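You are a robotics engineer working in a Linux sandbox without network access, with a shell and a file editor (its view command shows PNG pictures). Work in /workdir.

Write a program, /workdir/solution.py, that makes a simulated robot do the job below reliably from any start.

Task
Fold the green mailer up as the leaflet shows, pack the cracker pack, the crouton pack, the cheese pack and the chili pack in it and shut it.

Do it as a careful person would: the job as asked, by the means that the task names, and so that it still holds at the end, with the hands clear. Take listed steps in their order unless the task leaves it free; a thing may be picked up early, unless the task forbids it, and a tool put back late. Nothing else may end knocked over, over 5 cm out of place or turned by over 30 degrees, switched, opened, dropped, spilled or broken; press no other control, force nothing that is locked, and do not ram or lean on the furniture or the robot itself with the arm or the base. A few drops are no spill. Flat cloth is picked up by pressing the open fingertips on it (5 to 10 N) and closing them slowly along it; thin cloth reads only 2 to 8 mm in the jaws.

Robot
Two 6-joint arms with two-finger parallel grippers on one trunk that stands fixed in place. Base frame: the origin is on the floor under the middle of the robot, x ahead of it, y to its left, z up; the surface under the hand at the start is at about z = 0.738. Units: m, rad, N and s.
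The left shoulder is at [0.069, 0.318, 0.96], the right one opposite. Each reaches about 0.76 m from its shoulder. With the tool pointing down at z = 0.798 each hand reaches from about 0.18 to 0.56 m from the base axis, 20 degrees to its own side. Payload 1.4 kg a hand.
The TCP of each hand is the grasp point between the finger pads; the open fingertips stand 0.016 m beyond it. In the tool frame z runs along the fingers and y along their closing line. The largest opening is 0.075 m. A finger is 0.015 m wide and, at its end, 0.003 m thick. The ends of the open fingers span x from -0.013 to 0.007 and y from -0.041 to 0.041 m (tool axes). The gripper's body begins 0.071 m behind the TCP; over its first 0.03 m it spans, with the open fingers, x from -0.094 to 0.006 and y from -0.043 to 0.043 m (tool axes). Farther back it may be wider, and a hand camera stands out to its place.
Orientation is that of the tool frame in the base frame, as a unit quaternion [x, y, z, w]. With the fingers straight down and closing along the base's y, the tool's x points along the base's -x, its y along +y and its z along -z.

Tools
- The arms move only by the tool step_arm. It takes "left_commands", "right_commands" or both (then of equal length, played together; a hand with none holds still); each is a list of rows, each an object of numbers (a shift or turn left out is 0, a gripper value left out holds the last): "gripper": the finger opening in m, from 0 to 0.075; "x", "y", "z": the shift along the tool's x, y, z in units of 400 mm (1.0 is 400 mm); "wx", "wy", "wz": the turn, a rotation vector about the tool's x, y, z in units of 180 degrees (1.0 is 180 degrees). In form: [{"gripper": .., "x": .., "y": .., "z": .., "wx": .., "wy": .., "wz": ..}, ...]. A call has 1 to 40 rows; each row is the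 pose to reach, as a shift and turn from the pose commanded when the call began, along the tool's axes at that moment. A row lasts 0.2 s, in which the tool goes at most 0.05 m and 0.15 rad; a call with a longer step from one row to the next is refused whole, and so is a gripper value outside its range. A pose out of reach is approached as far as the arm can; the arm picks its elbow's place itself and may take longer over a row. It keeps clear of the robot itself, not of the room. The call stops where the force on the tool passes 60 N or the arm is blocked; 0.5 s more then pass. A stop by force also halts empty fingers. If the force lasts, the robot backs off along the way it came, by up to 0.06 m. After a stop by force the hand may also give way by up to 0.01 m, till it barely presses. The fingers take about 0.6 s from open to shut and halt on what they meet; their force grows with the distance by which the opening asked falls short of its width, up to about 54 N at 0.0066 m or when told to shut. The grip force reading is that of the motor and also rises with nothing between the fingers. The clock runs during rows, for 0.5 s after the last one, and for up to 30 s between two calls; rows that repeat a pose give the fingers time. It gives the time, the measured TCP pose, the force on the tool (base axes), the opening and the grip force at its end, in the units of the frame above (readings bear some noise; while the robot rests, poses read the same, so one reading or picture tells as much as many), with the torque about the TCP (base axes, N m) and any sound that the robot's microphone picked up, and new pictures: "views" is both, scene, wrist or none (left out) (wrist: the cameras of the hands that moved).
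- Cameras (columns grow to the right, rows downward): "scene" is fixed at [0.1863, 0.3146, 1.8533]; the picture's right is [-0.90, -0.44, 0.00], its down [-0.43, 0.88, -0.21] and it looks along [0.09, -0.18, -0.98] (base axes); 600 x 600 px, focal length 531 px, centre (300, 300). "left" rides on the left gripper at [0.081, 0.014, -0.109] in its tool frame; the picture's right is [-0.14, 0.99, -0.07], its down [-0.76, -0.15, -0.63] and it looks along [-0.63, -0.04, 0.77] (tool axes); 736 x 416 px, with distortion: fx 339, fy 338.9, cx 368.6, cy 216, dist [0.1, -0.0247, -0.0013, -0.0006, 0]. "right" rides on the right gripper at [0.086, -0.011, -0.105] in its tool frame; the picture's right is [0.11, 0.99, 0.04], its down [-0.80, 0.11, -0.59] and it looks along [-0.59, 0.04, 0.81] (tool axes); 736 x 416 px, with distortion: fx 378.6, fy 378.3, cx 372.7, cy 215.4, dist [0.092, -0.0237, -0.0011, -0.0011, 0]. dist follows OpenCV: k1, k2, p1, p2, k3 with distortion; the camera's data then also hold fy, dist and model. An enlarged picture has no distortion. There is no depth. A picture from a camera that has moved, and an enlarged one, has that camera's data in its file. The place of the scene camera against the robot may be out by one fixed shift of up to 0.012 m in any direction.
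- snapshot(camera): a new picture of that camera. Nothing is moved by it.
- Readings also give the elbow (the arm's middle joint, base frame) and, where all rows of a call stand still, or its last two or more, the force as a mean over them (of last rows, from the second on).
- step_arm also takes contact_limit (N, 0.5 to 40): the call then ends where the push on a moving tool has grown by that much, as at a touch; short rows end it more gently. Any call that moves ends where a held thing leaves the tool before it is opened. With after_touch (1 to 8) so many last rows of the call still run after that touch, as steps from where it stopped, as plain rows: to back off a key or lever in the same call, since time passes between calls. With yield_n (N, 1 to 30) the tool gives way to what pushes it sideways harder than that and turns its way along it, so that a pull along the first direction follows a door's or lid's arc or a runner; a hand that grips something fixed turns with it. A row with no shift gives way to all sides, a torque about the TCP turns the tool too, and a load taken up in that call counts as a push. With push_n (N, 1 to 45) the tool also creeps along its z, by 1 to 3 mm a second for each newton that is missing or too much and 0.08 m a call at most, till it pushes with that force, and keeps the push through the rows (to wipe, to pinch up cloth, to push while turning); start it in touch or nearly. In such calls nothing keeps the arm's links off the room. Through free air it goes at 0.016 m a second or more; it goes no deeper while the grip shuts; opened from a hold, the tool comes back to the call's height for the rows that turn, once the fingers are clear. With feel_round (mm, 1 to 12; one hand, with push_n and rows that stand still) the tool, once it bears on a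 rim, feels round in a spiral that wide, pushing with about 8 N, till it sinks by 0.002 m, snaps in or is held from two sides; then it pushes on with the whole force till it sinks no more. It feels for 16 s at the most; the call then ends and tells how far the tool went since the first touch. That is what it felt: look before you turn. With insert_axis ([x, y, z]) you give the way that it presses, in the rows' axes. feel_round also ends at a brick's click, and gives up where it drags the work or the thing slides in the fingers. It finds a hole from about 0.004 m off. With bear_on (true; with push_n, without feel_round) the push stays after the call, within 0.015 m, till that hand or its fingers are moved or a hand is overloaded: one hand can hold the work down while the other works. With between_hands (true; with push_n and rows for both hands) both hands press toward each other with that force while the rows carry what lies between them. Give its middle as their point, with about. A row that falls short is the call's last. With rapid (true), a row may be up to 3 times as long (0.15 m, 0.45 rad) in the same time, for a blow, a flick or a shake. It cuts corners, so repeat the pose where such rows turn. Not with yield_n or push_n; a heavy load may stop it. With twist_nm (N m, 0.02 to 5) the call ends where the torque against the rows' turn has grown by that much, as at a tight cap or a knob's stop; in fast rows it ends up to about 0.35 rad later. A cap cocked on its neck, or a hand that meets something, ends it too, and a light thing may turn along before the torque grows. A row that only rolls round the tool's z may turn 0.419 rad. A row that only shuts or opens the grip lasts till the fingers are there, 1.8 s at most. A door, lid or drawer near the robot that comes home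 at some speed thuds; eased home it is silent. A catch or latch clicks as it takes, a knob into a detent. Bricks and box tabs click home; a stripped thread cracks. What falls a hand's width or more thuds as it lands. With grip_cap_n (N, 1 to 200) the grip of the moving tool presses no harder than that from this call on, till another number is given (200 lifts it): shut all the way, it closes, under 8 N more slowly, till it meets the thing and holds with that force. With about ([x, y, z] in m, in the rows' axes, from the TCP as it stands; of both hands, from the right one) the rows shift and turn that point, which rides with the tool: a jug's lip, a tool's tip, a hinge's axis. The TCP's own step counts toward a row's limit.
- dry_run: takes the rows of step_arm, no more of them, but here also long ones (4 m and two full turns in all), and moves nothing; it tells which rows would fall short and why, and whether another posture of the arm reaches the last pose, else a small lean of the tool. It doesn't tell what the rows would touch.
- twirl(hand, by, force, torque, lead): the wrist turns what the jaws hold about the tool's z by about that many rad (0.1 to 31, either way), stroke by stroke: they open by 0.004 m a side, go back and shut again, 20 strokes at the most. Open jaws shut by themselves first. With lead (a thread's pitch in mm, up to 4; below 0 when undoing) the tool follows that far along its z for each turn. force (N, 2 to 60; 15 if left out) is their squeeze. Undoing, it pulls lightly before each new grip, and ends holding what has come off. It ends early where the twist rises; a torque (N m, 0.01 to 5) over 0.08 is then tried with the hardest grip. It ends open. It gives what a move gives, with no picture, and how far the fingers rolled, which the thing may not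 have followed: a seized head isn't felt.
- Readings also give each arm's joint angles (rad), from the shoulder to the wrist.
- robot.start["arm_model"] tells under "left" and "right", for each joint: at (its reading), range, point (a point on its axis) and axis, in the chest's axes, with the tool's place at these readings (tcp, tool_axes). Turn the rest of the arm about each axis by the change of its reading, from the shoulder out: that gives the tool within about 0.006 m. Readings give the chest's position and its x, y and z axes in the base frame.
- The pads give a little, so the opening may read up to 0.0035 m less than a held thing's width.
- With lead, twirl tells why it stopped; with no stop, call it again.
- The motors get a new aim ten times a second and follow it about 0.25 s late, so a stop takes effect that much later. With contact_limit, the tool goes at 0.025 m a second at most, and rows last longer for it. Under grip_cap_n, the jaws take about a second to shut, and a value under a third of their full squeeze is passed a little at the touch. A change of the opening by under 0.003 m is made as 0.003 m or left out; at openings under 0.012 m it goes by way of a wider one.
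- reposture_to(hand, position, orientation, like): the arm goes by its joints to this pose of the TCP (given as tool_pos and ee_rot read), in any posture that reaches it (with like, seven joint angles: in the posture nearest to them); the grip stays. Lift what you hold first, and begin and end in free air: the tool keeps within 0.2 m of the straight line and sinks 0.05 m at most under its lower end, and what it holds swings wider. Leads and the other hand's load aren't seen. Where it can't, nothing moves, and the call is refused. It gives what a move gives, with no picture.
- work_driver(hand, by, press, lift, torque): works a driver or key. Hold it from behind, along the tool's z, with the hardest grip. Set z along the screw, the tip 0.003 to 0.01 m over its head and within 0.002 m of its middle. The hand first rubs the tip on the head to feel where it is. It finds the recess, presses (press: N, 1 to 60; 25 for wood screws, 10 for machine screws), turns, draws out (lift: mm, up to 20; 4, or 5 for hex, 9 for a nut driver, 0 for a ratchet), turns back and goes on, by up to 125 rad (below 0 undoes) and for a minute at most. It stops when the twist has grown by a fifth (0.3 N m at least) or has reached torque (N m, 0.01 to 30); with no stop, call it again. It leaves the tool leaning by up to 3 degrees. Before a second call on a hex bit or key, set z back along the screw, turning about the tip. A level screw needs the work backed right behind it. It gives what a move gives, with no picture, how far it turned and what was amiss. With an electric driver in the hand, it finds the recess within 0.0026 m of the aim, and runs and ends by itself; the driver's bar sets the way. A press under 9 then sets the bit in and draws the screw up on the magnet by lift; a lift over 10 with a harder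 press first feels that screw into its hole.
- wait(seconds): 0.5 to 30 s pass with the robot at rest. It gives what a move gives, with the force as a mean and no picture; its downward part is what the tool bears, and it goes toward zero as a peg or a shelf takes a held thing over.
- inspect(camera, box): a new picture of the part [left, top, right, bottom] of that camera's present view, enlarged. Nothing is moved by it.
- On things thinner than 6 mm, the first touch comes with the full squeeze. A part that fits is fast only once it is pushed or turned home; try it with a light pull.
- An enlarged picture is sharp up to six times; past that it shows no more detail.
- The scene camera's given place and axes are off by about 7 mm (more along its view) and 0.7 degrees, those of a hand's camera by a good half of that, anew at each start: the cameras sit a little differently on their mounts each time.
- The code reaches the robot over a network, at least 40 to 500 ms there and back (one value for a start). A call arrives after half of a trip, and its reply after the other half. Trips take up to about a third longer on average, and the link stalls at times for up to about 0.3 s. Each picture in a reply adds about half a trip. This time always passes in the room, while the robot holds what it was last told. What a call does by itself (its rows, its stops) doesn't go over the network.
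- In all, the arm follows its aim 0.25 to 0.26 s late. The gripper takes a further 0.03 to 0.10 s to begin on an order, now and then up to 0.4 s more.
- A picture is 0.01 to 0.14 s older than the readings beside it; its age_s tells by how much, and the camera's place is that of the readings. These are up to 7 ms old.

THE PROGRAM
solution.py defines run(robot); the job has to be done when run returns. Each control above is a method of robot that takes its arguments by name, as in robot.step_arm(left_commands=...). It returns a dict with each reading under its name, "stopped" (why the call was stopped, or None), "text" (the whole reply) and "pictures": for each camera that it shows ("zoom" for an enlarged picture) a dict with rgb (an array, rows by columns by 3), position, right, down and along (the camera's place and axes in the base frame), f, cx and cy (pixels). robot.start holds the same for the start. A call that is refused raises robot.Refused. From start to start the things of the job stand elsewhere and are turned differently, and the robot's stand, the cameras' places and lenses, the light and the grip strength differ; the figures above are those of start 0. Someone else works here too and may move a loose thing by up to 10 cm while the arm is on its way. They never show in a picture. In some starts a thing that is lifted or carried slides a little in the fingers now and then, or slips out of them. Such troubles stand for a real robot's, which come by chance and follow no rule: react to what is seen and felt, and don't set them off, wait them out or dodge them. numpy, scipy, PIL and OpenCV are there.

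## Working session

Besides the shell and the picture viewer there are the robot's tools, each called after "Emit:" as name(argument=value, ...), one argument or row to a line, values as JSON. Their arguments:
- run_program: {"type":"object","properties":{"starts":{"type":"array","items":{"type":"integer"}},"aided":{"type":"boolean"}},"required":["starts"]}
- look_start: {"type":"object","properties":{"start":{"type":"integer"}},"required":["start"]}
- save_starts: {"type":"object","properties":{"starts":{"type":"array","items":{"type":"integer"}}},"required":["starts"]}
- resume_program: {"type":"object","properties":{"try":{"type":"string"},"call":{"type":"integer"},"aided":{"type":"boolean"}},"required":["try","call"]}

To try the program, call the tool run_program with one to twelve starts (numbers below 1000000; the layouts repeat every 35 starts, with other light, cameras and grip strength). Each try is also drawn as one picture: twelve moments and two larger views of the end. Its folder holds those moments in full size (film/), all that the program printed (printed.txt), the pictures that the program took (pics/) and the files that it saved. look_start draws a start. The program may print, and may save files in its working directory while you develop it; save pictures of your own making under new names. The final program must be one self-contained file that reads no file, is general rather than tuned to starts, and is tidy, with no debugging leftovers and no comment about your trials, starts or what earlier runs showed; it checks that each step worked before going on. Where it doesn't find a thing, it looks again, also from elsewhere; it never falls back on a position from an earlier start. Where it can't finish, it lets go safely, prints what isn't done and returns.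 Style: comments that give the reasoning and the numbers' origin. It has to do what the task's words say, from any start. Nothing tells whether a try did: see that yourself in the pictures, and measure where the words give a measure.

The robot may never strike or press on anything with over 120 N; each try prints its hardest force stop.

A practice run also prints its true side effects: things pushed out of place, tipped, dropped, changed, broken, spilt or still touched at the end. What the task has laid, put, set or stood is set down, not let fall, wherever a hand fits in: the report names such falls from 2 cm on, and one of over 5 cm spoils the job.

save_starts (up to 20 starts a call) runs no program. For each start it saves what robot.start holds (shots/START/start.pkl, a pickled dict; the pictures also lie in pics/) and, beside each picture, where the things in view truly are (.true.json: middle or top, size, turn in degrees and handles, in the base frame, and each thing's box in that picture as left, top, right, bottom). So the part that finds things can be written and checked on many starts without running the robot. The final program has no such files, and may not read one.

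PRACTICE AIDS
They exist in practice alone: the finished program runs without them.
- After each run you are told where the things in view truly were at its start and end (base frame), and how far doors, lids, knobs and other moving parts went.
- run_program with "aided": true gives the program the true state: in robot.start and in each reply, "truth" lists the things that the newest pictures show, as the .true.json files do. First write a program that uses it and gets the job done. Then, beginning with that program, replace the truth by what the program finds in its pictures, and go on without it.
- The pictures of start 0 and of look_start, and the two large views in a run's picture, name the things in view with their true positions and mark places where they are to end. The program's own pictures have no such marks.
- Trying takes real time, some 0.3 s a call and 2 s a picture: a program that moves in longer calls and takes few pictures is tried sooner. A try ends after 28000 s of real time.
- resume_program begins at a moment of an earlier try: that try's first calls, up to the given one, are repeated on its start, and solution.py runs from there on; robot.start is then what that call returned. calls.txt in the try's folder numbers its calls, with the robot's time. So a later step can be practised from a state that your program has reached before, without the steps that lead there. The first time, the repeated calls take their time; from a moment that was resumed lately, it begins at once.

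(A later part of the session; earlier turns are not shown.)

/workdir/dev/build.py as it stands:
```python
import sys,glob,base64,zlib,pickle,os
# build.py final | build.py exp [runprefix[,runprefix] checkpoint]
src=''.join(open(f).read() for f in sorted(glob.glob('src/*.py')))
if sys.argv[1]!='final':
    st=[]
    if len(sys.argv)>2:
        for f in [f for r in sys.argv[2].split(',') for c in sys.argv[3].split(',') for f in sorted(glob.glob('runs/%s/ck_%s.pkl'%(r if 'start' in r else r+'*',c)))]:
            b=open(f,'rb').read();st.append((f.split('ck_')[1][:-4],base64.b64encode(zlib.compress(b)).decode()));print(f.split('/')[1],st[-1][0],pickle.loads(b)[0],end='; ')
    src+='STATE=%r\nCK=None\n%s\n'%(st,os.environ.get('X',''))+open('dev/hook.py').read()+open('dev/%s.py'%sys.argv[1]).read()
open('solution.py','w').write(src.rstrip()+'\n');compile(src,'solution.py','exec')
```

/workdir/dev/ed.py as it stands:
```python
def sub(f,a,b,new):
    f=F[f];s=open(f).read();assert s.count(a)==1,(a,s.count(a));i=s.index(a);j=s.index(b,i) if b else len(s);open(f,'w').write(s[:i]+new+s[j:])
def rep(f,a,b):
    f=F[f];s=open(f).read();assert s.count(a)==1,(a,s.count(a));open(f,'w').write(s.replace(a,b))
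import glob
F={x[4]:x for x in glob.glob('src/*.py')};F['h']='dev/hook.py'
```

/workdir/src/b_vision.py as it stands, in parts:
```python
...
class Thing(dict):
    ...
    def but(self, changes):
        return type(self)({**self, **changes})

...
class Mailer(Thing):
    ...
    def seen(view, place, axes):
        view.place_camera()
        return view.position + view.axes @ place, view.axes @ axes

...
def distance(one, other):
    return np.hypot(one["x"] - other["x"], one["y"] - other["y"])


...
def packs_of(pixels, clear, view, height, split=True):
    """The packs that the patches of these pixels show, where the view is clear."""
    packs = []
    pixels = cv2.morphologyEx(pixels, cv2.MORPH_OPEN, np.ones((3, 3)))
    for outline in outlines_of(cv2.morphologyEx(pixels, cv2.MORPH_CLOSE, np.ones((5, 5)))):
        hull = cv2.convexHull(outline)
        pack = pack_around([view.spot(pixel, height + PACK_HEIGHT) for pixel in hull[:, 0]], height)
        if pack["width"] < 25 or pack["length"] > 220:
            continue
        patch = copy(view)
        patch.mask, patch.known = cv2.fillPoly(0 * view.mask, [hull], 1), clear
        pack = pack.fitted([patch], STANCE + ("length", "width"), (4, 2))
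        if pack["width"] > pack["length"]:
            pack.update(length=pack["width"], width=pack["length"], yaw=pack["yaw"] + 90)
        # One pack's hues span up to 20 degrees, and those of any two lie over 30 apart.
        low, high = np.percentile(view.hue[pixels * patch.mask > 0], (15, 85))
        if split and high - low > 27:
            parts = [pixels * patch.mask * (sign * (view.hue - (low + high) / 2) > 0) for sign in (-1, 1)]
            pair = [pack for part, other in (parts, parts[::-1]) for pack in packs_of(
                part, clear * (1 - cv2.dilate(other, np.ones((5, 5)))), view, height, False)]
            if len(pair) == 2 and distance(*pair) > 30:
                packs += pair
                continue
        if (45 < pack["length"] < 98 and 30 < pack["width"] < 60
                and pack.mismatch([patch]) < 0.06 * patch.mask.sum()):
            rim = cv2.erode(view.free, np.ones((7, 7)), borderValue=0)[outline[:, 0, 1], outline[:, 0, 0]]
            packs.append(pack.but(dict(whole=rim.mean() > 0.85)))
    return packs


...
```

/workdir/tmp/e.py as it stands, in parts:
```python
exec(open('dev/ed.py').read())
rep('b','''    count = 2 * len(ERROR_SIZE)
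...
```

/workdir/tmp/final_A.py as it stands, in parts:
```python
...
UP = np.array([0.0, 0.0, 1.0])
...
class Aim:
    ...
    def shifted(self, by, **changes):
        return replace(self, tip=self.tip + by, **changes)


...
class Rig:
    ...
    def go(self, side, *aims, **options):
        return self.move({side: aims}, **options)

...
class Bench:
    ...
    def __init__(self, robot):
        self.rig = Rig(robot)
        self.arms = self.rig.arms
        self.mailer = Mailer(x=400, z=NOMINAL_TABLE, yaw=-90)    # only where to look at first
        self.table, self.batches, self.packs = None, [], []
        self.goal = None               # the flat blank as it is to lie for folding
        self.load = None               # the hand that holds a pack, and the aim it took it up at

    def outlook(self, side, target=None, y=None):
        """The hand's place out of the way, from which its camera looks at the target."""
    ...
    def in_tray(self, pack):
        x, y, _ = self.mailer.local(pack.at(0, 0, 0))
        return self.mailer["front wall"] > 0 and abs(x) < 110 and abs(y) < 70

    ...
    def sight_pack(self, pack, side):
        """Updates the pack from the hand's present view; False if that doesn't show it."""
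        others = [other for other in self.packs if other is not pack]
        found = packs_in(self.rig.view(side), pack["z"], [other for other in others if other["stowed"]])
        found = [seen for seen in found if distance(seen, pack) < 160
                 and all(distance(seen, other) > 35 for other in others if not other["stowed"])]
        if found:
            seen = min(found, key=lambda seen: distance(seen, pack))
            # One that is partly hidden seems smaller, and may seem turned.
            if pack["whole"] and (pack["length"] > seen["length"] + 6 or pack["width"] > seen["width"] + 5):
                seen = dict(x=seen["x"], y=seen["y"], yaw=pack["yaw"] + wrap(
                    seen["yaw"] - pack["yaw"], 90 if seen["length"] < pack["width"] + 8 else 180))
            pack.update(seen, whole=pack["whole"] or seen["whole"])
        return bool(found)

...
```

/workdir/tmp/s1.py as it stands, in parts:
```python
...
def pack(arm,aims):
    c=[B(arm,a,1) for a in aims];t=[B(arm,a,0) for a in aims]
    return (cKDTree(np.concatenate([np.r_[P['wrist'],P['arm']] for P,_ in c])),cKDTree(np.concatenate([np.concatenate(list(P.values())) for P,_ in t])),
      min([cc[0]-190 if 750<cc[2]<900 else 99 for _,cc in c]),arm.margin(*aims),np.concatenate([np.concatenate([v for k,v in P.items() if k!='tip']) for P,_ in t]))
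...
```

```bash
cd /workdir && cat > tmp/e1.py <<'EOF'
exec(open('dev/ed.py').read())
rep('b','packs.append(pack.but(dict(whole=rim.mean() > 0.85)))','packs.append(pack.but(dict(whole=split and rim.mean() > 0.85)))')
rep('b','''    """The packs that the patches of these pixels show, where the view is clear."""
''','''    """The packs that the patches of these pixels show, where the view is clear. One is marked
    as whole if neither the fingers nor another pack border on it."""
''')
rep('c','''            # One that is partly hidden seems smaller, and may seem turned.
            if pack["whole"] and (pack["length"] > seen["length"] + 6 or pack["width"] > seen["width"] + 5):
''','''            # One that is partly hidden seems smaller, and may seem turned. One that isn't under
            # the hand is seen too aslant for its size to be told.
            smaller = pack["length"] > seen["length"] + 6 or pack["width"] > seen["width"] + 5
            if pack["whole"] and (smaller or not seen["whole"] or distance(seen, pack) > 40):
''')
rep('c','''            self.load = None
            self.rig.go(side, *[replace(arm.aim, grip=grasp.grip)] * 2, grasp.shifted(45 * UP))
''','''            elif not self.in_tray(pack):
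                pack["whole"] = False       # its size may be wrong, so it is measured anew
            self.load = None
            self.rig.go(side, *[replace(arm.aim, grip=grasp.grip)] * 2, grasp.shifted(45 * UP))
''')
EOF
python3 tmp/e1.py && python3 dev/build.py full
```

```text
(no output)
```

Emit:
run_program(
  starts=[22,55,56,57,58,59,60,61,62,63,64,188],
  aided=true,
)

```text
start 22: the program ran to its end; ended at 1598 s after 835 calls; force stops 0; side effects: none; picture: runs/110_start22/film.png
truly, at the start (base frame, m): green mailer middle [0.293, 0.141, 0.751], turned -107.0 degrees; cracker pack middle [0.099, 0.518, 0.758], turned -30.0 degrees; green mailer inside top [0.297, 0.14, 0.753], turned -107.0 degrees; crouton pack middle [0.443, 0.408, 0.758], turned 74.0 degrees; cheese pack middle [0.509, -0.196, 0.758], turned 80.0 degrees; chili pack middle [0.34, -0.155, 0.758], turned 165.0 degrees; green mailer right outer wall middle [0.254, 0.012, 0.751], turned to 0.0 degrees (shut 90.0, open 0.0); green mailer right wall top middle [0.243, -0.021, 0.751], turned to 0.0 degrees (shut 90.0, open 0.0); green mailer right inner wall middle [0.234, -0.054, 0.751], turned to 0.0 degrees (shut 90.0, open 0.0); green mailer right back ear middle [0.346, -0.009, 0.751], turned to 0.0 degrees (shut 90.0, open 0.0); green mailer right front ear middle [0.165, 0.046, 0.751], turned to -0.0 degrees (shut 90.0, open 0.0); green mailer back wall middle [0.385, 0.114, 0.751], turned to -0.0 degrees (shut 90.0, open 0.0); green mailer right lid wing middle [0.442, -0.025, 0.751], turned to 0.0 degrees (shut 90.0, open 0.0); green mailer front wall middle [0.202, 0.169, 0.751], turned to 0.0 degrees (shut 90.0, open 0.0); green mailer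 lid middle [0.474, 0.086, 0.751], turned to -0.0 degrees (shut 90.0, open 0.0); green mailer left outer wall middle [0.332, 0.271, 0.751], turned to 0.0 degrees (shut 90.0, open 0.0)
truly, at the end (base frame, m): green mailer middle [0.458, -0.002, 0.751], turned -94.0 degrees; green mailer right wall top middle [0.452, -0.102, 0.814], turned to 93.7 degrees (shut 90.0, open 0.0); green mailer left wall top middle [0.465, 0.098, 0.814], turned to 91.1 degrees (shut 90.0, open 0.0); green mailer right lid wing middle [0.452, -0.094, 0.789], turned to 89.0 degrees (shut 90.0, open 0.0); green mailer right outer wall middle [0.451, -0.106, 0.783], turned to 89.6 degrees (shut 90.0, open 0.0); green mailer right inner wall middle [0.452, -0.098, 0.783], turned to 85.6 degrees (shut 90.0, open 0.0); green mailer left lid wing middle [0.464, 0.09, 0.789], turned to 89.0 degrees (shut 90.0, open 0.0); green mailer left outer wall middle [0.465, 0.101, 0.783], turned to 89.6 degrees (shut 90.0, open 0.0); green mailer left inner wall middle [0.465, 0.094, 0.783], turned to 88.2 degrees (shut 90.0, open 0.0); green mailer front wall middle [0.394, 0.002, 0.783], turned to 89.2 degrees (shut 90.0, open 0.0); green mailer tuck flap middle [0.397, 0.002, 0.782], turned to 88.6 degrees (shut 90.0, open 0.0); green mailer lid middle [0.458, -0.002, 0.812], turned to 90.9 degrees (shut 90.0, open 0.0); green mailer back wall middle [0.521, -0.006, 0.783], turned to 91.2 degrees (shut 90.0, open 0.0)
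truly, parts that move: green mailer right outer wall turns from 90 (shut) to 0 (open) degrees: 0 at the start, 0 to 90.4 on the way, 89.6 at the end; green mailer right wall top turns from 90 (shut) to 0 (open) degrees: 0 at the start, 0 to 98 on the way, 93.7 at the end; green mailer right inner wall turns from 90 (shut) to 0 (open) degrees: 0 at the start, 0 to 108 on the way, 85.6 at the end; green mailer right back ear turns from 90 (shut) to 0 (open) degrees: 0 at the start, 0 to 156.2 on the way, 89.6 at the end; green mailer right front ear turns from 90 (shut) to 0 (open) degrees: -0 at the start, -2.2 to 161 on the way, 89.6 at the end; green mailer back wall turns from 90 (shut) to 0 (open) degrees: -0 at the start, -0 to 91.3 on the way, 91.2 at the end; green mailer right lid wing turns from 90 (shut) to 0 (open) degrees: 0 at the start, 0 to 94 on the way, 89 at the end; green mailer front wall turns from 90 (shut) to 0 (open) degrees: 0 at the start, 0 to 135.5 on the way, 89.2 at the end

start 55: the program ran to its end; ended at 1336 s after 755 calls; force stops 0; side effects: none; picture: runs/110_start55/film.png
truly, at the start (base frame, m): green mailer middle [0.321, 0.07, 0.749], turned -97.0 degrees; cracker pack middle [0.389, 0.424, 0.757], turned 80.0 degrees; green mailer inside top [0.325, 0.07, 0.75], turned -97.0 degrees; crouton pack middle [0.303, 0.39, 0.757], turned 79.0 degrees; cheese pack middle [0.289, -0.258, 0.756], turned 118.0 degrees; chili pack middle [0.375, -0.337, 0.755], turned -100.0 degrees; green mailer left outer wall middle [0.338, 0.204, 0.749], turned to 0.0 degrees (shut 90.0, open 0.0); green mailer left wall top middle [0.342, 0.239, 0.749], turned to 0.0 degrees (shut 90.0, open 0.0); green mailer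 right outer wall middle [0.304, -0.064, 0.749], turned to 0.0 degrees (shut 90.0, open 0.0); green mailer left inner wall middle [0.347, 0.273, 0.749], turned to 0.0 degrees (shut 90.0, open 0.0); green mailer right front ear middle [0.211, -0.045, 0.749], turned to -0.0 degrees (shut 90.0, open 0.0); green mailer right wall top middle [0.299, -0.098, 0.749], turned to 0.0 degrees (shut 90.0, open 0.0); green mailer left front ear middle [0.244, 0.21, 0.749], turned to -0.0 degrees (shut 90.0, open 0.0); green mailer right inner wall middle [0.295, -0.132, 0.749], turned to 0.0 degrees (shut 90.0, open 0.0); green mailer left back ear middle [0.431, 0.186, 0.749], turned to 0.0 degrees (shut 90.0, open 0.0); green mailer right back ear middle [0.398, -0.069, 0.749], turned to 0.0 degrees (shut 90.0, open 0.0)
truly, at the end (base frame, m): green mailer middle [0.451, -0.013, 0.749], turned -94.0 degrees; green mailer right wall top middle [0.443, -0.112, 0.812], turned to 93.0 degrees (shut 90.0, open 0.0); green mailer left wall top middle [0.459, 0.087, 0.812], turned to 91.0 degrees (shut 90.0, open 0.0); green mailer right lid wing middle [0.444, -0.105, 0.786], turned to 89.0 degrees (shut 90.0, open 0.0); green mailer right outer wall middle [0.443, -0.116, 0.781], turned to 89.6 degrees (shut 90.0, open 0.0); green mailer right inner wall middle [0.444, -0.109, 0.78], turned to 86.4 degrees (shut 90.0, open 0.0); green mailer left lid wing middle [0.459, 0.08, 0.786], turned to 89.0 degrees (shut 90.0, open 0.0); green mailer front wall middle [0.387, -0.008, 0.78], turned to 89.3 degrees (shut 90.0, open 0.0); green mailer left outer wall middle [0.459, 0.091, 0.781], turned to 89.6 degrees (shut 90.0, open 0.0); green mailer tuck flap middle [0.39, -0.008,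 0.779], turned to 88.3 degrees (shut 90.0, open 0.0); green mailer left inner wall middle [0.459, 0.084, 0.781], turned to 88.4 degrees (shut 90.0, open 0.0); green mailer lid middle [0.452, -0.013, 0.809], turned to 91.3 degrees (shut 90.0, open 0.0); green mailer back wall middle [0.515, -0.018, 0.78], turned to 90.9 degrees (shut 90.0, open 0.0)
truly, parts that move: green mailer left outer wall turns from 90 (shut) to 0 (open) degrees: 0 at the start, 0 to 90.4 on the way, 89.6 at the end; green mailer left wall top turns from 90 (shut) to 0 (open) degrees: 0 at the start, 0 to 99 on the way, 91 at the end; green mailer right outer wall turns from 90 (shut) to 0 (open) degrees: 0 at the start, 0 to 90.4 on the way, 89.6 at the end; green mailer left inner wall turns from 90 (shut) to 0 (open) degrees: 0 at the start, 0 to 108.8 on the way, 88.4 at the end; green mailer right front ear turns from 90 (shut) to 0 (open) degrees: -0 at the start, -3.7 to 156.8 on the way, 89.6 at the end; green mailer right wall top turns from 90 (shut) to 0 (open) degrees: 0 at the start, 0 to 99 on the way, 93 at the end; green mailer left front ear turns from 90 (shut) to 0 (open) degrees: -0 at the start, -3.7 to 158.9 on the way, 89.6 at the end; green mailer right inner wall turns from 90 (shut) to 0 (open) degrees: 0 at the start, 0 to 110.4 on the way, 86.4 at the end

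start 56: the program ran to its end; ended at 1468 s after 804 calls; force stops 0; side effects: none; picture: runs/110_start56/film.png
truly, at the start (base frame, m): green mailer middle [0.426, 0.087, 0.744], turned -50.0 degrees; cracker pack middle [0.496, -0.244, 0.752], turned 102.0 degrees; green mailer inside top [0.429, 0.09, 0.746], turned -50.0 degrees; crouton pack middle [0.469, 0.402, 0.752], turned -69.0 degrees; cheese pack middle [0.612, 0.398, 0.752], turned 174.0 degrees; chili pack middle [0.429, -0.32, 0.751], turned 77.0 degrees; green mailer right front ear middle [0.435, -0.072, 0.744], turned to -0.0 degrees (shut 90.0, open 0.0); green mailer front wall middle [0.353, 0.026, 0.744], turned to 0.0 degrees (shut 90.0, open 0.0); green mailer right outer wall middle [0.512, -0.017, 0.744], turned to 0.0 degrees (shut 90.0, open 0.0); green mailer right wall top middle [0.534, -0.044, 0.744], turned to 0.0 degrees (shut 90.0, open 0.0); green mailer left front ear middle [0.271, 0.126, 0.744], turned to -0.0 degrees (shut 90.0, open 0.0); green mailer right inner wall middle [0.556, -0.07, 0.744], turned to 0.0 degrees (shut 90.0, open 0.0); green mailer left inner wall middle [0.296, 0.245, 0.744], turned to 0.0 degrees (shut 90.0, open 0.0); green mailer left outer wall middle [0.34, 0.191, 0.744], turned to 0.0 degrees (shut 90.0, open 0.0); green mailer right back ear middle [0.581, 0.048, 0.744], turned to 0.0 degrees (shut 90.0, open 0.0); green mailer back wall middle [0.5, 0.148, 0.744], turned to -0.0 degrees (shut 90.0, open 0.0)
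truly, at the end (base frame, m): green mailer middle [0.452, -0.004, 0.744], turned -96.0 degrees; green mailer right wall top middle [0.442, -0.103, 0.807], turned to 93.8 degrees (shut 90.0, open 0.0); green mailer left wall top middle [0.462, 0.096, 0.807], turned to 90.9 degrees (shut 90.0, open 0.0); green mailer right lid wing middle [0.443, -0.096, 0.781], turned to 89.0 degrees (shut 90.0, open 0.0); green mailer right outer wall middle [0.441, -0.107, 0.776], turned to 89.6 degrees (shut 90.0, open 0.0); green mailer right inner wall middle [0.442, -0.1, 0.776], turned to 85.5 degrees (shut 90.0, open 0.0); green mailer left lid wing middle [0.461, 0.088, 0.781], turned to 89.0 degrees (shut 90.0, open 0.0); green mailer left outer wall middle [0.462, 0.099, 0.776], turned to 89.6 degrees (shut 90.0, open 0.0); green mailer left inner wall middle [0.461, 0.092, 0.776], turned to 88.5 degrees (shut 90.0, open 0.0); green mailer front wall middle [0.388, 0.003, 0.776], turned to 89.3 degrees (shut 90.0, open 0.0); green mailer tuck flap middle [0.391, 0.002, 0.775], turned to 88.5 degrees (shut 90.0, open 0.0); green mailer lid middle [0.452, -0.004, 0.805], turned to 91.1 degrees (shut 90.0, open 0.0); green mailer back wall middle [0.515, -0.01, 0.776], turned to 91.0 degrees (shut 90.0, open 0.0)
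truly, parts that move: green mailer right front ear turns from 90 (shut) to 0 (open) degrees: -0 at the start, -0.2 to 162.8 on the way, 89.6 at the end; green mailer front wall turns from 90 (shut) to 0 (open) degrees: 0 at the start, 0 to 133.9 on the way, 89.3 at the end; green mailer right outer wall turns from 90 (shut) to 0 (open) degrees: 0 at the start, 0 to 90.4 on the way, 89.6 at the end; green mailer right wall top turns from 90 (shut) to 0 (open) degrees: 0 at the start, 0 to 99.1 on the way, 93.8 at the end; green mailer left front ear turns from 90 (shut) to 0 (open) degrees: -0 at the start, -0.2 to 161.8 on the way, 89.6 at the end; green mailer right inner wall turns from 90 (shut) to 0 (open) degrees: 0 at the start, 0 to 107.8 on the way, 85.5 at the end; green mailer left inner wall turns from 90 (shut) to 0 (open) degrees: 0 at the start, 0 to 107.9 on the way, 88.5 at the end; green mailer left outer wall turns from 90 (shut) to 0 (open) degrees: 0 at the start, 0 to 90.4 on the way, 89.6 at the end

start 57: the program ran to its end; ended at 1119 s after 688 calls; force stops 0; side effects: none; picture: runs/110_start57/film.png
truly, at the start (base frame, m): green mailer middle [0.293, 0.141, 0.751], turned -107.0 degrees; cracker pack middle [0.099, 0.518, 0.758], turned -30.0 degrees; green mailer inside top [0.297, 0.14, 0.753], turned -107.0 degrees; crouton pack middle [0.443, 0.408, 0.758], turned 74.0 degrees; cheese pack middle [0.509, -0.196, 0.758], turned 80.0 degrees; chili pack middle [0.34, -0.155, 0.758], turned 165.0 degrees; green mailer right outer wall middle [0.254, 0.012, 0.751], turned to 0.0 degrees (shut 90.0, open 0.0); green mailer right wall top middle [0.243, -0.021, 0.751], turned to 0.0 degrees (shut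 90.0, open 0.0); green mailer right inner wall middle [0.234, -0.054, 0.751], turned to 0.0 degrees (shut 90.0, open 0.0); green mailer right back ear middle [0.346, -0.009, 0.751], turned to 0.0 degrees (shut 90.0, open 0.0); green mailer right front ear middle [0.165, 0.046, 0.751], turned to -0.0 degrees (shut 90.0, open 0.0); green mailer back wall middle [0.385, 0.114, 0.751], turned to -0.0 degrees (shut 90.0, open 0.0); green mailer right lid wing middle [0.442, -0.025, 0.751], turned to 0.0 degrees (shut 90.0, open 0.0); green mailer front wall middle [0.202, 0.169, 0.751], turned to 0.0 degrees (shut 90.0, open 0.0); green mailer lid middle [0.474, 0.086, 0.751], turned to -0.0 degrees (shut 90.0, open 0.0); green mailer left front ear middle [0.24, 0.292, 0.751], turned to -0.0 degrees (shut 90.0, open 0.0)
truly, at the end (base frame, m): green mailer middle [0.404, -0.002, 0.751], turned -89.0 degrees; cracker pack middle [0.099, 0.518, 0.758], turned -30.0 degrees; green mailer inside top [0.408, -0.002, 0.753], turned -89.0 degrees; crouton pack middle [0.52, 0.42, 0.758], turned 15.0 degrees; chili pack middle [0.442, -0.395, 0.758], turned 166.0 degrees; green mailer right wall top middle [0.407, -0.102, 0.814], turned to 91.1 degrees (shut 90.0, open 0.0); green mailer right lid wing middle [0.471, -0.116, 0.878], turned to 6.1 degrees (shut 90.0, open 0.0); green mailer right front ear middle [0.371, -0.103, 0.782], turned to 89.6 degrees (shut 90.0, open 0.0); green mailer right outer wall middle [0.407, -0.106, 0.783], turned to 89.6 degrees (shut 90.0, open 0.0); green mailer tuck flap middle [0.474, 0.0, 0.967], turned to -1.0 degrees (shut 90.0, open 0.0); green mailer front wall middle [0.34, -0.004, 0.783], turned to 89.2 degrees (shut 90.0, open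 0.0); green mailer lid middle [0.471, 0.0, 0.877], turned to -0.7 degrees (shut 90.0, open 0.0); dome lid middle [0.143, 0.786, 0.758], turned 122.0 degrees; green mailer back wall middle [0.469, -0.001, 0.783], turned to 89.1 degrees (shut 90.0, open 0.0); green mailer left wall top middle [0.402, 0.098, 0.814], turned to 90.7 degrees (shut 90.0, open 0.0); green mailer left inner wall middle [0.402, 0.094, 0.783], turned to 88.7 degrees (shut 90.0, open 0.0)
truly, parts that move: green mailer right outer wall turns from 90 (shut) to 0 (open) degrees: 0 at the start, 0 to 90.4 on the way, 89.6 at the end; green mailer right wall top turns from 90 (shut) to 0 (open) degrees: 0 at the start, -0.1 to 99 on the way, 91.1 at the end; green mailer right inner wall turns from 90 (shut) to 0 (open) degrees: 0 at the start, 0 to 108.5 on the way, 88.3 at the end; green mailer right back ear turns from 90 (shut) to 0 (open) degrees: 0 at the start, 0 to 152.5 on the way, 89.6 at the end; green mailer right front ear turns from 90 (shut) to 0 (open) degrees: -0 at the start, -0.9 to 156 on the way, 89.6 at the end; green mailer back wall turns from 90 (shut) to 0 (open) degrees: -0 at the start, -0.2 to 89.1 on the way, 89.1 at the end; green mailer right lid wing turns from 90 (shut) to 0 (open) degrees: 0 at the start, 0 to 7.4 on the way, 6.1 at the end; green mailer front wall turns from 90 (shut) to 0 (open) degrees: 0 at the start, 0 to 134.7 on the way, 89.2 at the end

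start 58: the program ran to its end; ended at 153 s after 100 calls; force stops 0; side effects: none; picture: runs/110_start58/film.png
truly, at the start (base frame, m): green mailer middle [0.395, 0.09, 0.735], turned -101.0 degrees; cracker pack middle [0.314, 0.357, 0.743], turned -119.0 degrees; green mailer inside top [0.399, 0.089, 0.736], turned -101.0 degrees; crouton pack middle [0.647, -0.245, 0.743], turned -145.0 degrees; cheese pack middle [0.293, -0.243, 0.742], turned -49.0 degrees; chili pack middle [0.377, 0.408, 0.741], turned -57.0 degrees; green mailer right inner wall middle [0.356, -0.111, 0.735], turned to 0.0 degrees (shut 90.0, open 0.0); green mailer right wall top middle [0.362, -0.077, 0.735], turned to 0.0 degrees (shut 90.0, open 0.0); green mailer right outer wall middle [0.369, -0.043, 0.735], turned to 0.0 degrees (shut 90.0, open 0.0); green mailer right front ear middle [0.278, -0.018, 0.735], turned to -0.0 degrees (shut 90.0, open 0.0); green mailer left front ear middle [0.327, 0.234, 0.735], turned to -0.0 degrees (shut 90.0, open 0.0); green mailer right back ear middle [0.463, -0.054, 0.735], turned to 0.0 degrees (shut 90.0, open 0.0); green mailer left outer wall middle [0.42, 0.222, 0.735], turned to 0.0 degrees (shut 90.0, open 0.0); green mailer left wall top middle [0.427, 0.257, 0.735], turned to 0.0 degrees (shut 90.0, open 0.0); green mailer left inner wall middle [0.433, 0.29, 0.735], turned to 0.0 degrees (shut 90.0, open 0.0); green mailer front wall middle [0.301, 0.108, 0.735], turned to 0.0 degrees (shut 90.0, open 0.0)
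truly, at the end (base frame, m): green mailer middle [0.395, 0.09, 0.735], turned -101.0 degrees; cracker pack middle [0.314, 0.357, 0.743], turned -119.0 degrees; green mailer inside top [0.399, 0.089, 0.736], turned -101.0 degrees; crouton pack middle [0.647, -0.245, 0.743], turned -145.0 degrees; cheese pack middle [0.293, -0.243, 0.742], turned -49.0 degrees; chili pack middle [0.377, 0.408, 0.741], turned -57.0 degrees; green mailer left front ear middle [0.327, 0.234, 0.735], turned to -0.0 degrees (shut 90.0, open 0.0); green mailer front wall middle [0.301, 0.108, 0.735], turned to 0.0 degrees (shut 90.0, open 0.0); green mailer right inner wall middle [0.356, -0.111, 0.735], turned to 0.0 degrees (shut 90.0, open 0.0); green mailer left outer wall middle [0.42, 0.222, 0.735], turned to 0.0 degrees (shut 90.0, open 0.0); green mailer right wall top middle [0.362, -0.077, 0.735], turned to 0.0 degrees (shut 90.0, open 0.0); green mailer left wall top middle [0.427, 0.257, 0.735], turned to 0.0 degrees (shut 90.0, open 0.0); green mailer right outer wall middle [0.369, -0.043, 0.735], turned to 0.0 degrees (shut 90.0, open 0.0); green mailer right front ear middle [0.278, -0.018, 0.735], turned to -0.0 degrees (shut 90.0, open 0.0); green mailer left inner wall middle [0.433, 0.29, 0.735], turned to 0.0 degrees (shut 90.0, open 0.0); green mailer right back ear middle [0.463, -0.054, 0.735], turned to 0.0 degrees (shut 90.0, open 0.0)
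truly, parts that move: green mailer right inner wall turns from 90 (shut) to 0 (open) degrees: 0 at the start, 0 to 0 on the way, 0 at the end; green mailer right wall top turns from 90 (shut) to 0 (open) degrees: 0 at the start, 0 to 0 on the way, 0 at the end; green mailer right outer wall turns from 90 (shut) to 0 (open) degrees: 0 at the start, 0 to 0 on the way, 0 at the end; green mailer right front ear turns from 90 (shut) to 0 (open) degrees: -0 at the start, -0 to -0 on the way, -0 at the end; green mailer left front ear turns from 90 (shut) to 0 (open) degrees: -0 at the start, -0 to -0 on the way, -0 at the end; green mailer right back ear turns from 90 (shut) to 0 (open) degrees: 0 at the start, 0 to 0 on the way, 0 at the end; green mailer left outer wall turns from 90 (shut) to 0 (open) degrees: 0 at the start, 0 to 0 on the way, 0 at the end; green mailer left wall top turns from 90 (shut) to 0 (open) degrees: 0 at the start, 0 to 0 on the way, 0 at the end

start 59: the program ran to its end; ended at 1467 s after 844 calls; force stops 0; side effects: none; picture: runs/110_start59/film.png
truly, at the start (base frame, m): green mailer middle [0.345, 0.13, 0.744], turned -109.0 degrees; cracker pack middle [0.601, -0.35, 0.752], turned -74.0 degrees; green mailer inside top [0.349, 0.128, 0.746], turned -109.0 degrees; crouton pack middle [0.403, 0.452, 0.752], turned -163.0 degrees; cheese pack middle [0.36, -0.217, 0.751], turned 141.0 degrees; chili pack middle [0.253, 0.402, 0.751], turned 154.0 degrees; green mailer right wall top middle [0.291, -0.031, 0.744], turned to 0.0 degrees (shut 90.0, open 0.0); green mailer right inner wall middle [0.28, -0.064, 0.744], turned to 0.0 degrees (shut 90.0, open 0.0); green mailer left front ear middle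 [0.297, 0.282, 0.744], turned to -0.0 degrees (shut 90.0, open 0.0); green mailer right outer wall middle [0.302, 0.002, 0.744], turned to 0.0 degrees (shut 90.0, open 0.0); green mailer left outer wall middle [0.388, 0.258, 0.744], turned to 0.0 degrees (shut 90.0, open 0.0); green mailer left wall top middle [0.399, 0.291, 0.744], turned to 0.0 degrees (shut 90.0, open 0.0); green mailer right front ear middle [0.215, 0.038, 0.744], turned to -0.0 degrees (shut 90.0, open 0.0); green mailer left inner wall middle [0.41, 0.323, 0.744], turned to 0.0 degrees (shut 90.0, open 0.0); green mailer right back ear middle [0.394, -0.022, 0.744], turned to 0.0 degrees (shut 90.0, open 0.0); green mailer front wall middle [0.255, 0.16, 0.744], turned to 0.0 degrees (shut 90.0, open 0.0)
truly, at the end (base frame, m): green mailer middle [0.45, 0.0, 0.744], turned -93.0 degrees; green mailer right wall top middle [0.445, -0.1, 0.807], turned to 91.7 degrees (shut 90.0, open 0.0); green mailer left wall top middle [0.455, 0.1, 0.807], turned to 91.1 degrees (shut 90.0, open 0.0); green mailer right lid wing middle [0.445, -0.093, 0.781], turned to 89.0 degrees (shut 90.0, open 0.0); green mailer right outer wall middle [0.444, -0.104, 0.776], turned to 89.6 degrees (shut 90.0, open 0.0); green mailer right inner wall middle [0.445, -0.097, 0.776], turned to 87.7 degrees (shut 90.0, open 0.0); green mailer left lid wing middle [0.455, 0.092, 0.781], turned to 89.0 degrees (shut 90.0, open 0.0); green mailer left outer wall middle [0.455, 0.103, 0.776], turned to 89.6 degrees (shut 90.0, open 0.0); green mailer left inner wall middle [0.455, 0.096, 0.776], turned to 88.3 degrees (shut 90.0, open 0.0); green mailer front wall middle [0.386, 0.003, 0.776], turned to 89.3 degrees (shut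 90.0, open 0.0); green mailer tuck flap middle [0.389, 0.003, 0.775], turned to 88.5 degrees (shut 90.0, open 0.0); green mailer lid middle [0.45, 0.0, 0.805], turned to 91.1 degrees (shut 90.0, open 0.0); green mailer back wall middle [0.513, -0.004, 0.776], turned to 91.0 degrees (shut 90.0, open 0.0)
truly, parts that move: green mailer right wall top turns from 90 (shut) to 0 (open) degrees: 0 at the start, 0 to 98.9 on the way, 91.7 at the end; green mailer right inner wall turns from 90 (shut) to 0 (open) degrees: 0 at the start, 0 to 109.6 on the way, 87.7 at the end; green mailer left front ear turns from 90 (shut) to 0 (open) degrees: -0 at the start, -0.2 to 162.5 on the way, 89.6 at the end; green mailer right outer wall turns from 90 (shut) to 0 (open) degrees: 0 at the start, 0 to 90.4 on the way, 89.6 at the end; green mailer left outer wall turns from 90 (shut) to 0 (open) degrees: 0 at the start, 0 to 90.4 on the way, 89.6 at the end; green mailer left wall top turns from 90 (shut) to 0 (open) degrees: 0 at the start, 0 to 98.9 on the way, 91.1 at the end; green mailer right front ear turns from 90 (shut) to 0 (open) degrees: -0 at the start, -0.2 to 161.6 on the way, 89.6 at the end; green mailer left inner wall turns from 90 (shut) to 0 (open) degrees: 0 at the start, 0 to 111 on the way, 88.3 at the end

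start 60: the program ran to its end; ended at 1588 s after 912 calls; force stops 0; side effects: none; picture: runs/110_start60/film.png
truly, at the start (base frame, m): green mailer middle [0.354, 0.217, 0.737], turned -125.0 degrees; cracker pack middle [0.548, 0.456, 0.745], turned 105.0 degrees; green mailer inside top [0.357, 0.215, 0.738], turned -125.0 degrees; crouton pack middle [0.453, -0.197, 0.745], turned -62.0 degrees; cheese pack middle [0.496, -0.056, 0.743], turned -159.0 degrees; chili pack middle [0.359, 0.531, 0.744], turned 38.0 degrees; green mailer left front ear middle [0.35, 0.377, 0.737], turned to -0.0 degrees (shut 90.0, open 0.0); green mailer front wall middle [0.276, 0.272, 0.737], turned to 0.0 degrees (shut 90.0, open 0.0); green mailer left outer wall middle [0.431, 0.328, 0.737], turned to 0.0 degrees (shut 90.0, open 0.0); green mailer left wall top middle [0.451, 0.357, 0.737], turned to 0.0 degrees (shut 90.0, open 0.0); green mailer left inner wall middle [0.471, 0.385, 0.737], turned to 0.0 degrees (shut 90.0, open 0.0); green mailer right front ear middle [0.203, 0.166, 0.737], turned to -0.0 degrees (shut 90.0, open 0.0); green mailer left back ear middle [0.505, 0.269, 0.737], turned to 0.0 degrees (shut 90.0, open 0.0); green mailer back wall middle [0.433, 0.163, 0.737], turned to -0.0 degrees (shut 90.0, open 0.0); green mailer right outer wall middle [0.277, 0.107, 0.737], turned to 0.0 degrees (shut 90.0, open 0.0); green mailer right wall top middle [0.257, 0.078, 0.737], turned to 0.0 degrees (shut 90.0, open 0.0)
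truly, at the end (base frame, m): green mailer middle [0.451, 0.002, 0.737], turned -92.0 degrees; green mailer right wall top middle [0.448, -0.098, 0.8], turned to 93.3 degrees (shut 90.0, open 0.0); green mailer left wall top middle [0.454, 0.102, 0.8], turned to 91.6 degrees (shut 90.0, open 0.0); green mailer right lid wing middle [0.449, -0.091, 0.774], turned to 89.0 degrees (shut 90.0, open 0.0); green mailer right outer wall middle [0.448, -0.102, 0.769], turned to 89.6 degrees (shut 90.0, open 0.0); green mailer left lid wing middle [0.454, 0.094, 0.774], turned to 89.0 degrees (shut 90.0, open 0.0); green mailer left outer wall middle [0.454, 0.105, 0.769], turned to 89.6 degrees (shut 90.0, open 0.0); green mailer right inner wall middle [0.448, -0.095, 0.768], turned to 86.1 degrees (shut 90.0, open 0.0); green mailer left inner wall middle [0.454, 0.098, 0.769], turned to 87.8 degrees (shut 90.0, open 0.0); green mailer front wall middle [0.387, 0.004, 0.768], turned to 89.3 degrees (shut 90.0, open 0.0); green mailer tuck flap middle [0.39, 0.004, 0.767], turned to 88.3 degrees (shut 90.0, open 0.0); green mailer lid middle [0.452, 0.002, 0.798], turned to 91.3 degrees (shut 90.0, open 0.0); green mailer back wall middle [0.515, 0.0, 0.769], turned to 90.8 degrees (shut 90.0, open 0.0)
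truly, parts that move: green mailer left front ear turns from 90 (shut) to 0 (open) degrees: -0 at the start, -3.1 to 163.8 on the way, 89.6 at the end; green mailer front wall turns from 90 (shut) to 0 (open) degrees: 0 at the start, 0 to 136 on the way, 89.3 at the end; green mailer left outer wall turns from 90 (shut) to 0 (open) degrees: 0 at the start, 0 to 90.4 on the way, 89.6 at the end; green mailer left wall top turns from 90 (shut) to 0 (open) degrees: 0 at the start, 0 to 99.1 on the way, 91.6 at the end; green mailer left inner wall turns from 90 (shut) to 0 (open) degrees: 0 at the start, 0 to 108.9 on the way, 87.8 at the end; green mailer right front ear turns from 90 (shut) to 0 (open) degrees: -0 at the start, -3.1 to 161.1 on the way, 89.6 at the end; green mailer left back ear turns from 90 (shut) to 0 (open) degrees: 0 at the start, 0 to 155.5 on the way, 89.6 at the end; green mailer back wall turns from 90 (shut) to 0 (open) degrees: -0 at the start, -0.2 to 91.3 on the way, 90.8 at the end

start 61: the program ran to its end; ended at 1471 s after 843 calls; force stops 0; side effects: none; picture: runs/110_start61/film.png
truly, at the start (base frame, m): green mailer middle [0.296, 0.192, 0.739], turned -91.0 degrees; cracker pack middle [0.163, 0.625, 0.747], turned 72.0 degrees; green mailer inside top [0.3, 0.192, 0.74], turned -91.0 degrees; crouton pack middle [0.463, -0.198, 0.747], turned 57.0 degrees; cheese pack middle [0.337, -0.225, 0.746], turned -164.0 degrees; chili pack middle [0.473, 0.479, 0.745], turned -143.0 degrees; green mailer right wall top middle [0.294, 0.023, 0.739], turned to 0.0 degrees (shut 90.0, open 0.0); green mailer right outer wall middle [0.294, 0.057, 0.739], turned to 0.0 degrees (shut 90.0, open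 0.0); green mailer right inner wall middle [0.293, -0.012, 0.739], turned to 0.0 degrees (shut 90.0, open 0.0); green mailer right back ear middle [0.388, 0.063, 0.739], turned to 0.0 degrees (shut 90.0, open 0.0); green mailer front wall middle [0.201, 0.194, 0.739], turned to 0.0 degrees (shut 90.0, open 0.0); green mailer back wall middle [0.391, 0.191, 0.739], turned to -0.0 degrees (shut 90.0, open 0.0); dome lid middle [0.226, 0.842, 0.746], turned 64.0 degrees; green mailer right lid wing middle [0.485, 0.074, 0.739], turned to 0.0 degrees (shut 90.0, open 0.0); dome lid middle [0.35, 0.819, 0.746], turned 77.0 degrees; green mailer left inner wall middle [0.298, 0.397, 0.739], turned to 0.0 degrees (shut 90.0, open 0.0)
truly, at the end (base frame, m): green mailer middle [0.459, 0.002, 0.739], turned -92.0 degrees; green mailer right wall top middle [0.456, -0.098, 0.802], turned to 94.1 degrees (shut 90.0, open 0.0); green mailer left wall top middle [0.462, 0.102, 0.802], turned to 90.6 degrees (shut 90.0, open 0.0); green mailer right lid wing middle [0.456, -0.09, 0.776], turned to 89.0 degrees (shut 90.0, open 0.0); green mailer right outer wall middle [0.456, -0.101, 0.771], turned to 89.6 degrees (shut 90.0, open 0.0); green mailer right inner wall middle [0.456, -0.094, 0.77], turned to 85.3 degrees (shut 90.0, open 0.0); green mailer left lid wing middle [0.462, 0.094, 0.776], turned to 89.0 degrees (shut 90.0, open 0.0); green mailer left outer wall middle [0.462, 0.106, 0.771], turned to 89.6 degrees (shut 90.0, open 0.0); green mailer left inner wall middle [0.462, 0.098, 0.771], turned to 88.8 degrees (shut 90.0, open 0.0); green mailer front wall middle [0.395, 0.004, 0.77], turned to 89.2 degrees (shut 90.0, open 0.0); green mailer tuck flap middle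 [0.398, 0.004, 0.769], turned to 88.6 degrees (shut 90.0, open 0.0); green mailer lid middle [0.459, 0.002, 0.8], turned to 91.0 degrees (shut 90.0, open 0.0); green mailer back wall middle [0.522, 0.0, 0.771], turned to 91.1 degrees (shut 90.0, open 0.0)
truly, parts that move: green mailer right wall top turns from 90 (shut) to 0 (open) degrees: 0 at the start, 0 to 98.4 on the way, 94.1 at the end; green mailer right outer wall turns from 90 (shut) to 0 (open) degrees: 0 at the start, 0 to 90.4 on the way, 89.6 at the end; green mailer right inner wall turns from 90 (shut) to 0 (open) degrees: 0 at the start, 0 to 102.4 on the way, 85.3 at the end; green mailer right back ear turns from 90 (shut) to 0 (open) degrees: 0 at the start, 0 to 155.3 on the way, 89.6 at the end; green mailer front wall turns from 90 (shut) to 0 (open) degrees: 0 at the start, 0 to 134.3 on the way, 89.2 at the end; green mailer back wall turns from 90 (shut) to 0 (open) degrees: -0 at the start, -0.2 to 91.3 on the way, 91.1 at the end; green mailer right lid wing turns from 90 (shut) to 0 (open) degrees: 0 at the start, 0 to 93.6 on the way, 89 at the end; green mailer left inner wall turns from 90 (shut) to 0 (open) degrees: 0 at the start, 0 to 100.3 on the way, 88.8 at the end

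start 62: the program ran to its end; ended at 1514 s after 796 calls; force stops 0; side effects: none; picture: runs/110_start62/film.png
truly, at the start (base frame, m): green mailer middle [0.375, -0.1, 0.738], turned -99.0 degrees; cracker pack middle [0.461, 0.213, 0.745], turned 103.0 degrees; green mailer inside top [0.379, -0.101, 0.739], turned -99.0 degrees; crouton pack middle [0.547, -0.379, 0.745], turned -76.0 degrees; cheese pack middle [0.629, 0.147, 0.744], turned 3.0 degrees; chili pack middle [0.343, -0.378, 0.744], turned 77.0 degrees; green mailer left front ear middle [0.303, 0.042, 0.738], turned to -0.0 degrees (shut 90.0, open 0.0); green mailer front wall middle [0.281, -0.085, 0.738], turned to 0.0 degrees (shut 90.0, open 0.0); green mailer left outer wall middle [0.397, 0.033, 0.738], turned to 0.0 degrees (shut 90.0, open 0.0); green mailer left wall top middle [0.403, 0.067, 0.738], turned to 0.0 degrees (shut 90.0, open 0.0); green mailer left inner wall middle [0.409, 0.101, 0.738], turned to 0.0 degrees (shut 90.0, open 0.0); green mailer right wall top middle [0.347, -0.268, 0.738], turned to 0.0 degrees (shut 90.0, open 0.0); green mailer right outer wall middle [0.353, -0.234, 0.738], turned to 0.0 degrees (shut 90.0, open 0.0); green mailer right front ear middle [0.261, -0.212, 0.738], turned to -0.0 degrees (shut 90.0, open 0.0); green mailer right inner wall middle [0.342, -0.302, 0.738], turned to 0.0 degrees (shut 90.0, open 0.0); green mailer right back ear middle [0.447, -0.243, 0.738], turned to 0.0 degrees (shut 90.0, open 0.0)
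truly, at the end (base frame, m): green mailer middle [0.441, -0.001, 0.738], turned -91.0 degrees; green mailer right wall top middle [0.44, -0.101, 0.801], turned to 91.2 degrees (shut 90.0, open 0.0); green mailer left wall top middle [0.442, 0.099, 0.801], turned to 90.8 degrees (shut 90.0, open 0.0); green mailer right lid wing middle [0.44, -0.093, 0.775], turned to 89.0 degrees (shut 90.0, open 0.0); green mailer right outer wall middle [0.44, -0.104, 0.769], turned to 89.6 degrees (shut 90.0, open 0.0); green mailer right inner wall middle [0.44, -0.097, 0.77], turned to 88.2 degrees (shut 90.0, open 0.0); green mailer left lid wing middle [0.442, 0.091, 0.775], turned to 89.0 degrees (shut 90.0, open 0.0); green mailer left outer wall middle [0.442, 0.103, 0.769], turned to 89.6 degrees (shut 90.0, open 0.0); green mailer left inner wall middle [0.442, 0.095, 0.77], turned to 88.6 degrees (shut 90.0, open 0.0); green mailer front wall middle [0.377, 0.0, 0.769], turned to 89.4 degrees (shut 90.0, open 0.0); green mailer tuck flap middle [0.38, 0.0, 0.768], turned to 88.5 degrees (shut 90.0, open 0.0); green mailer lid middle [0.442, -0.001, 0.798], turned to 91.1 degrees (shut 90.0, open 0.0); green mailer back wall middle [0.505, -0.002, 0.769], turned to 91.0 degrees (shut 90.0, open 0.0)
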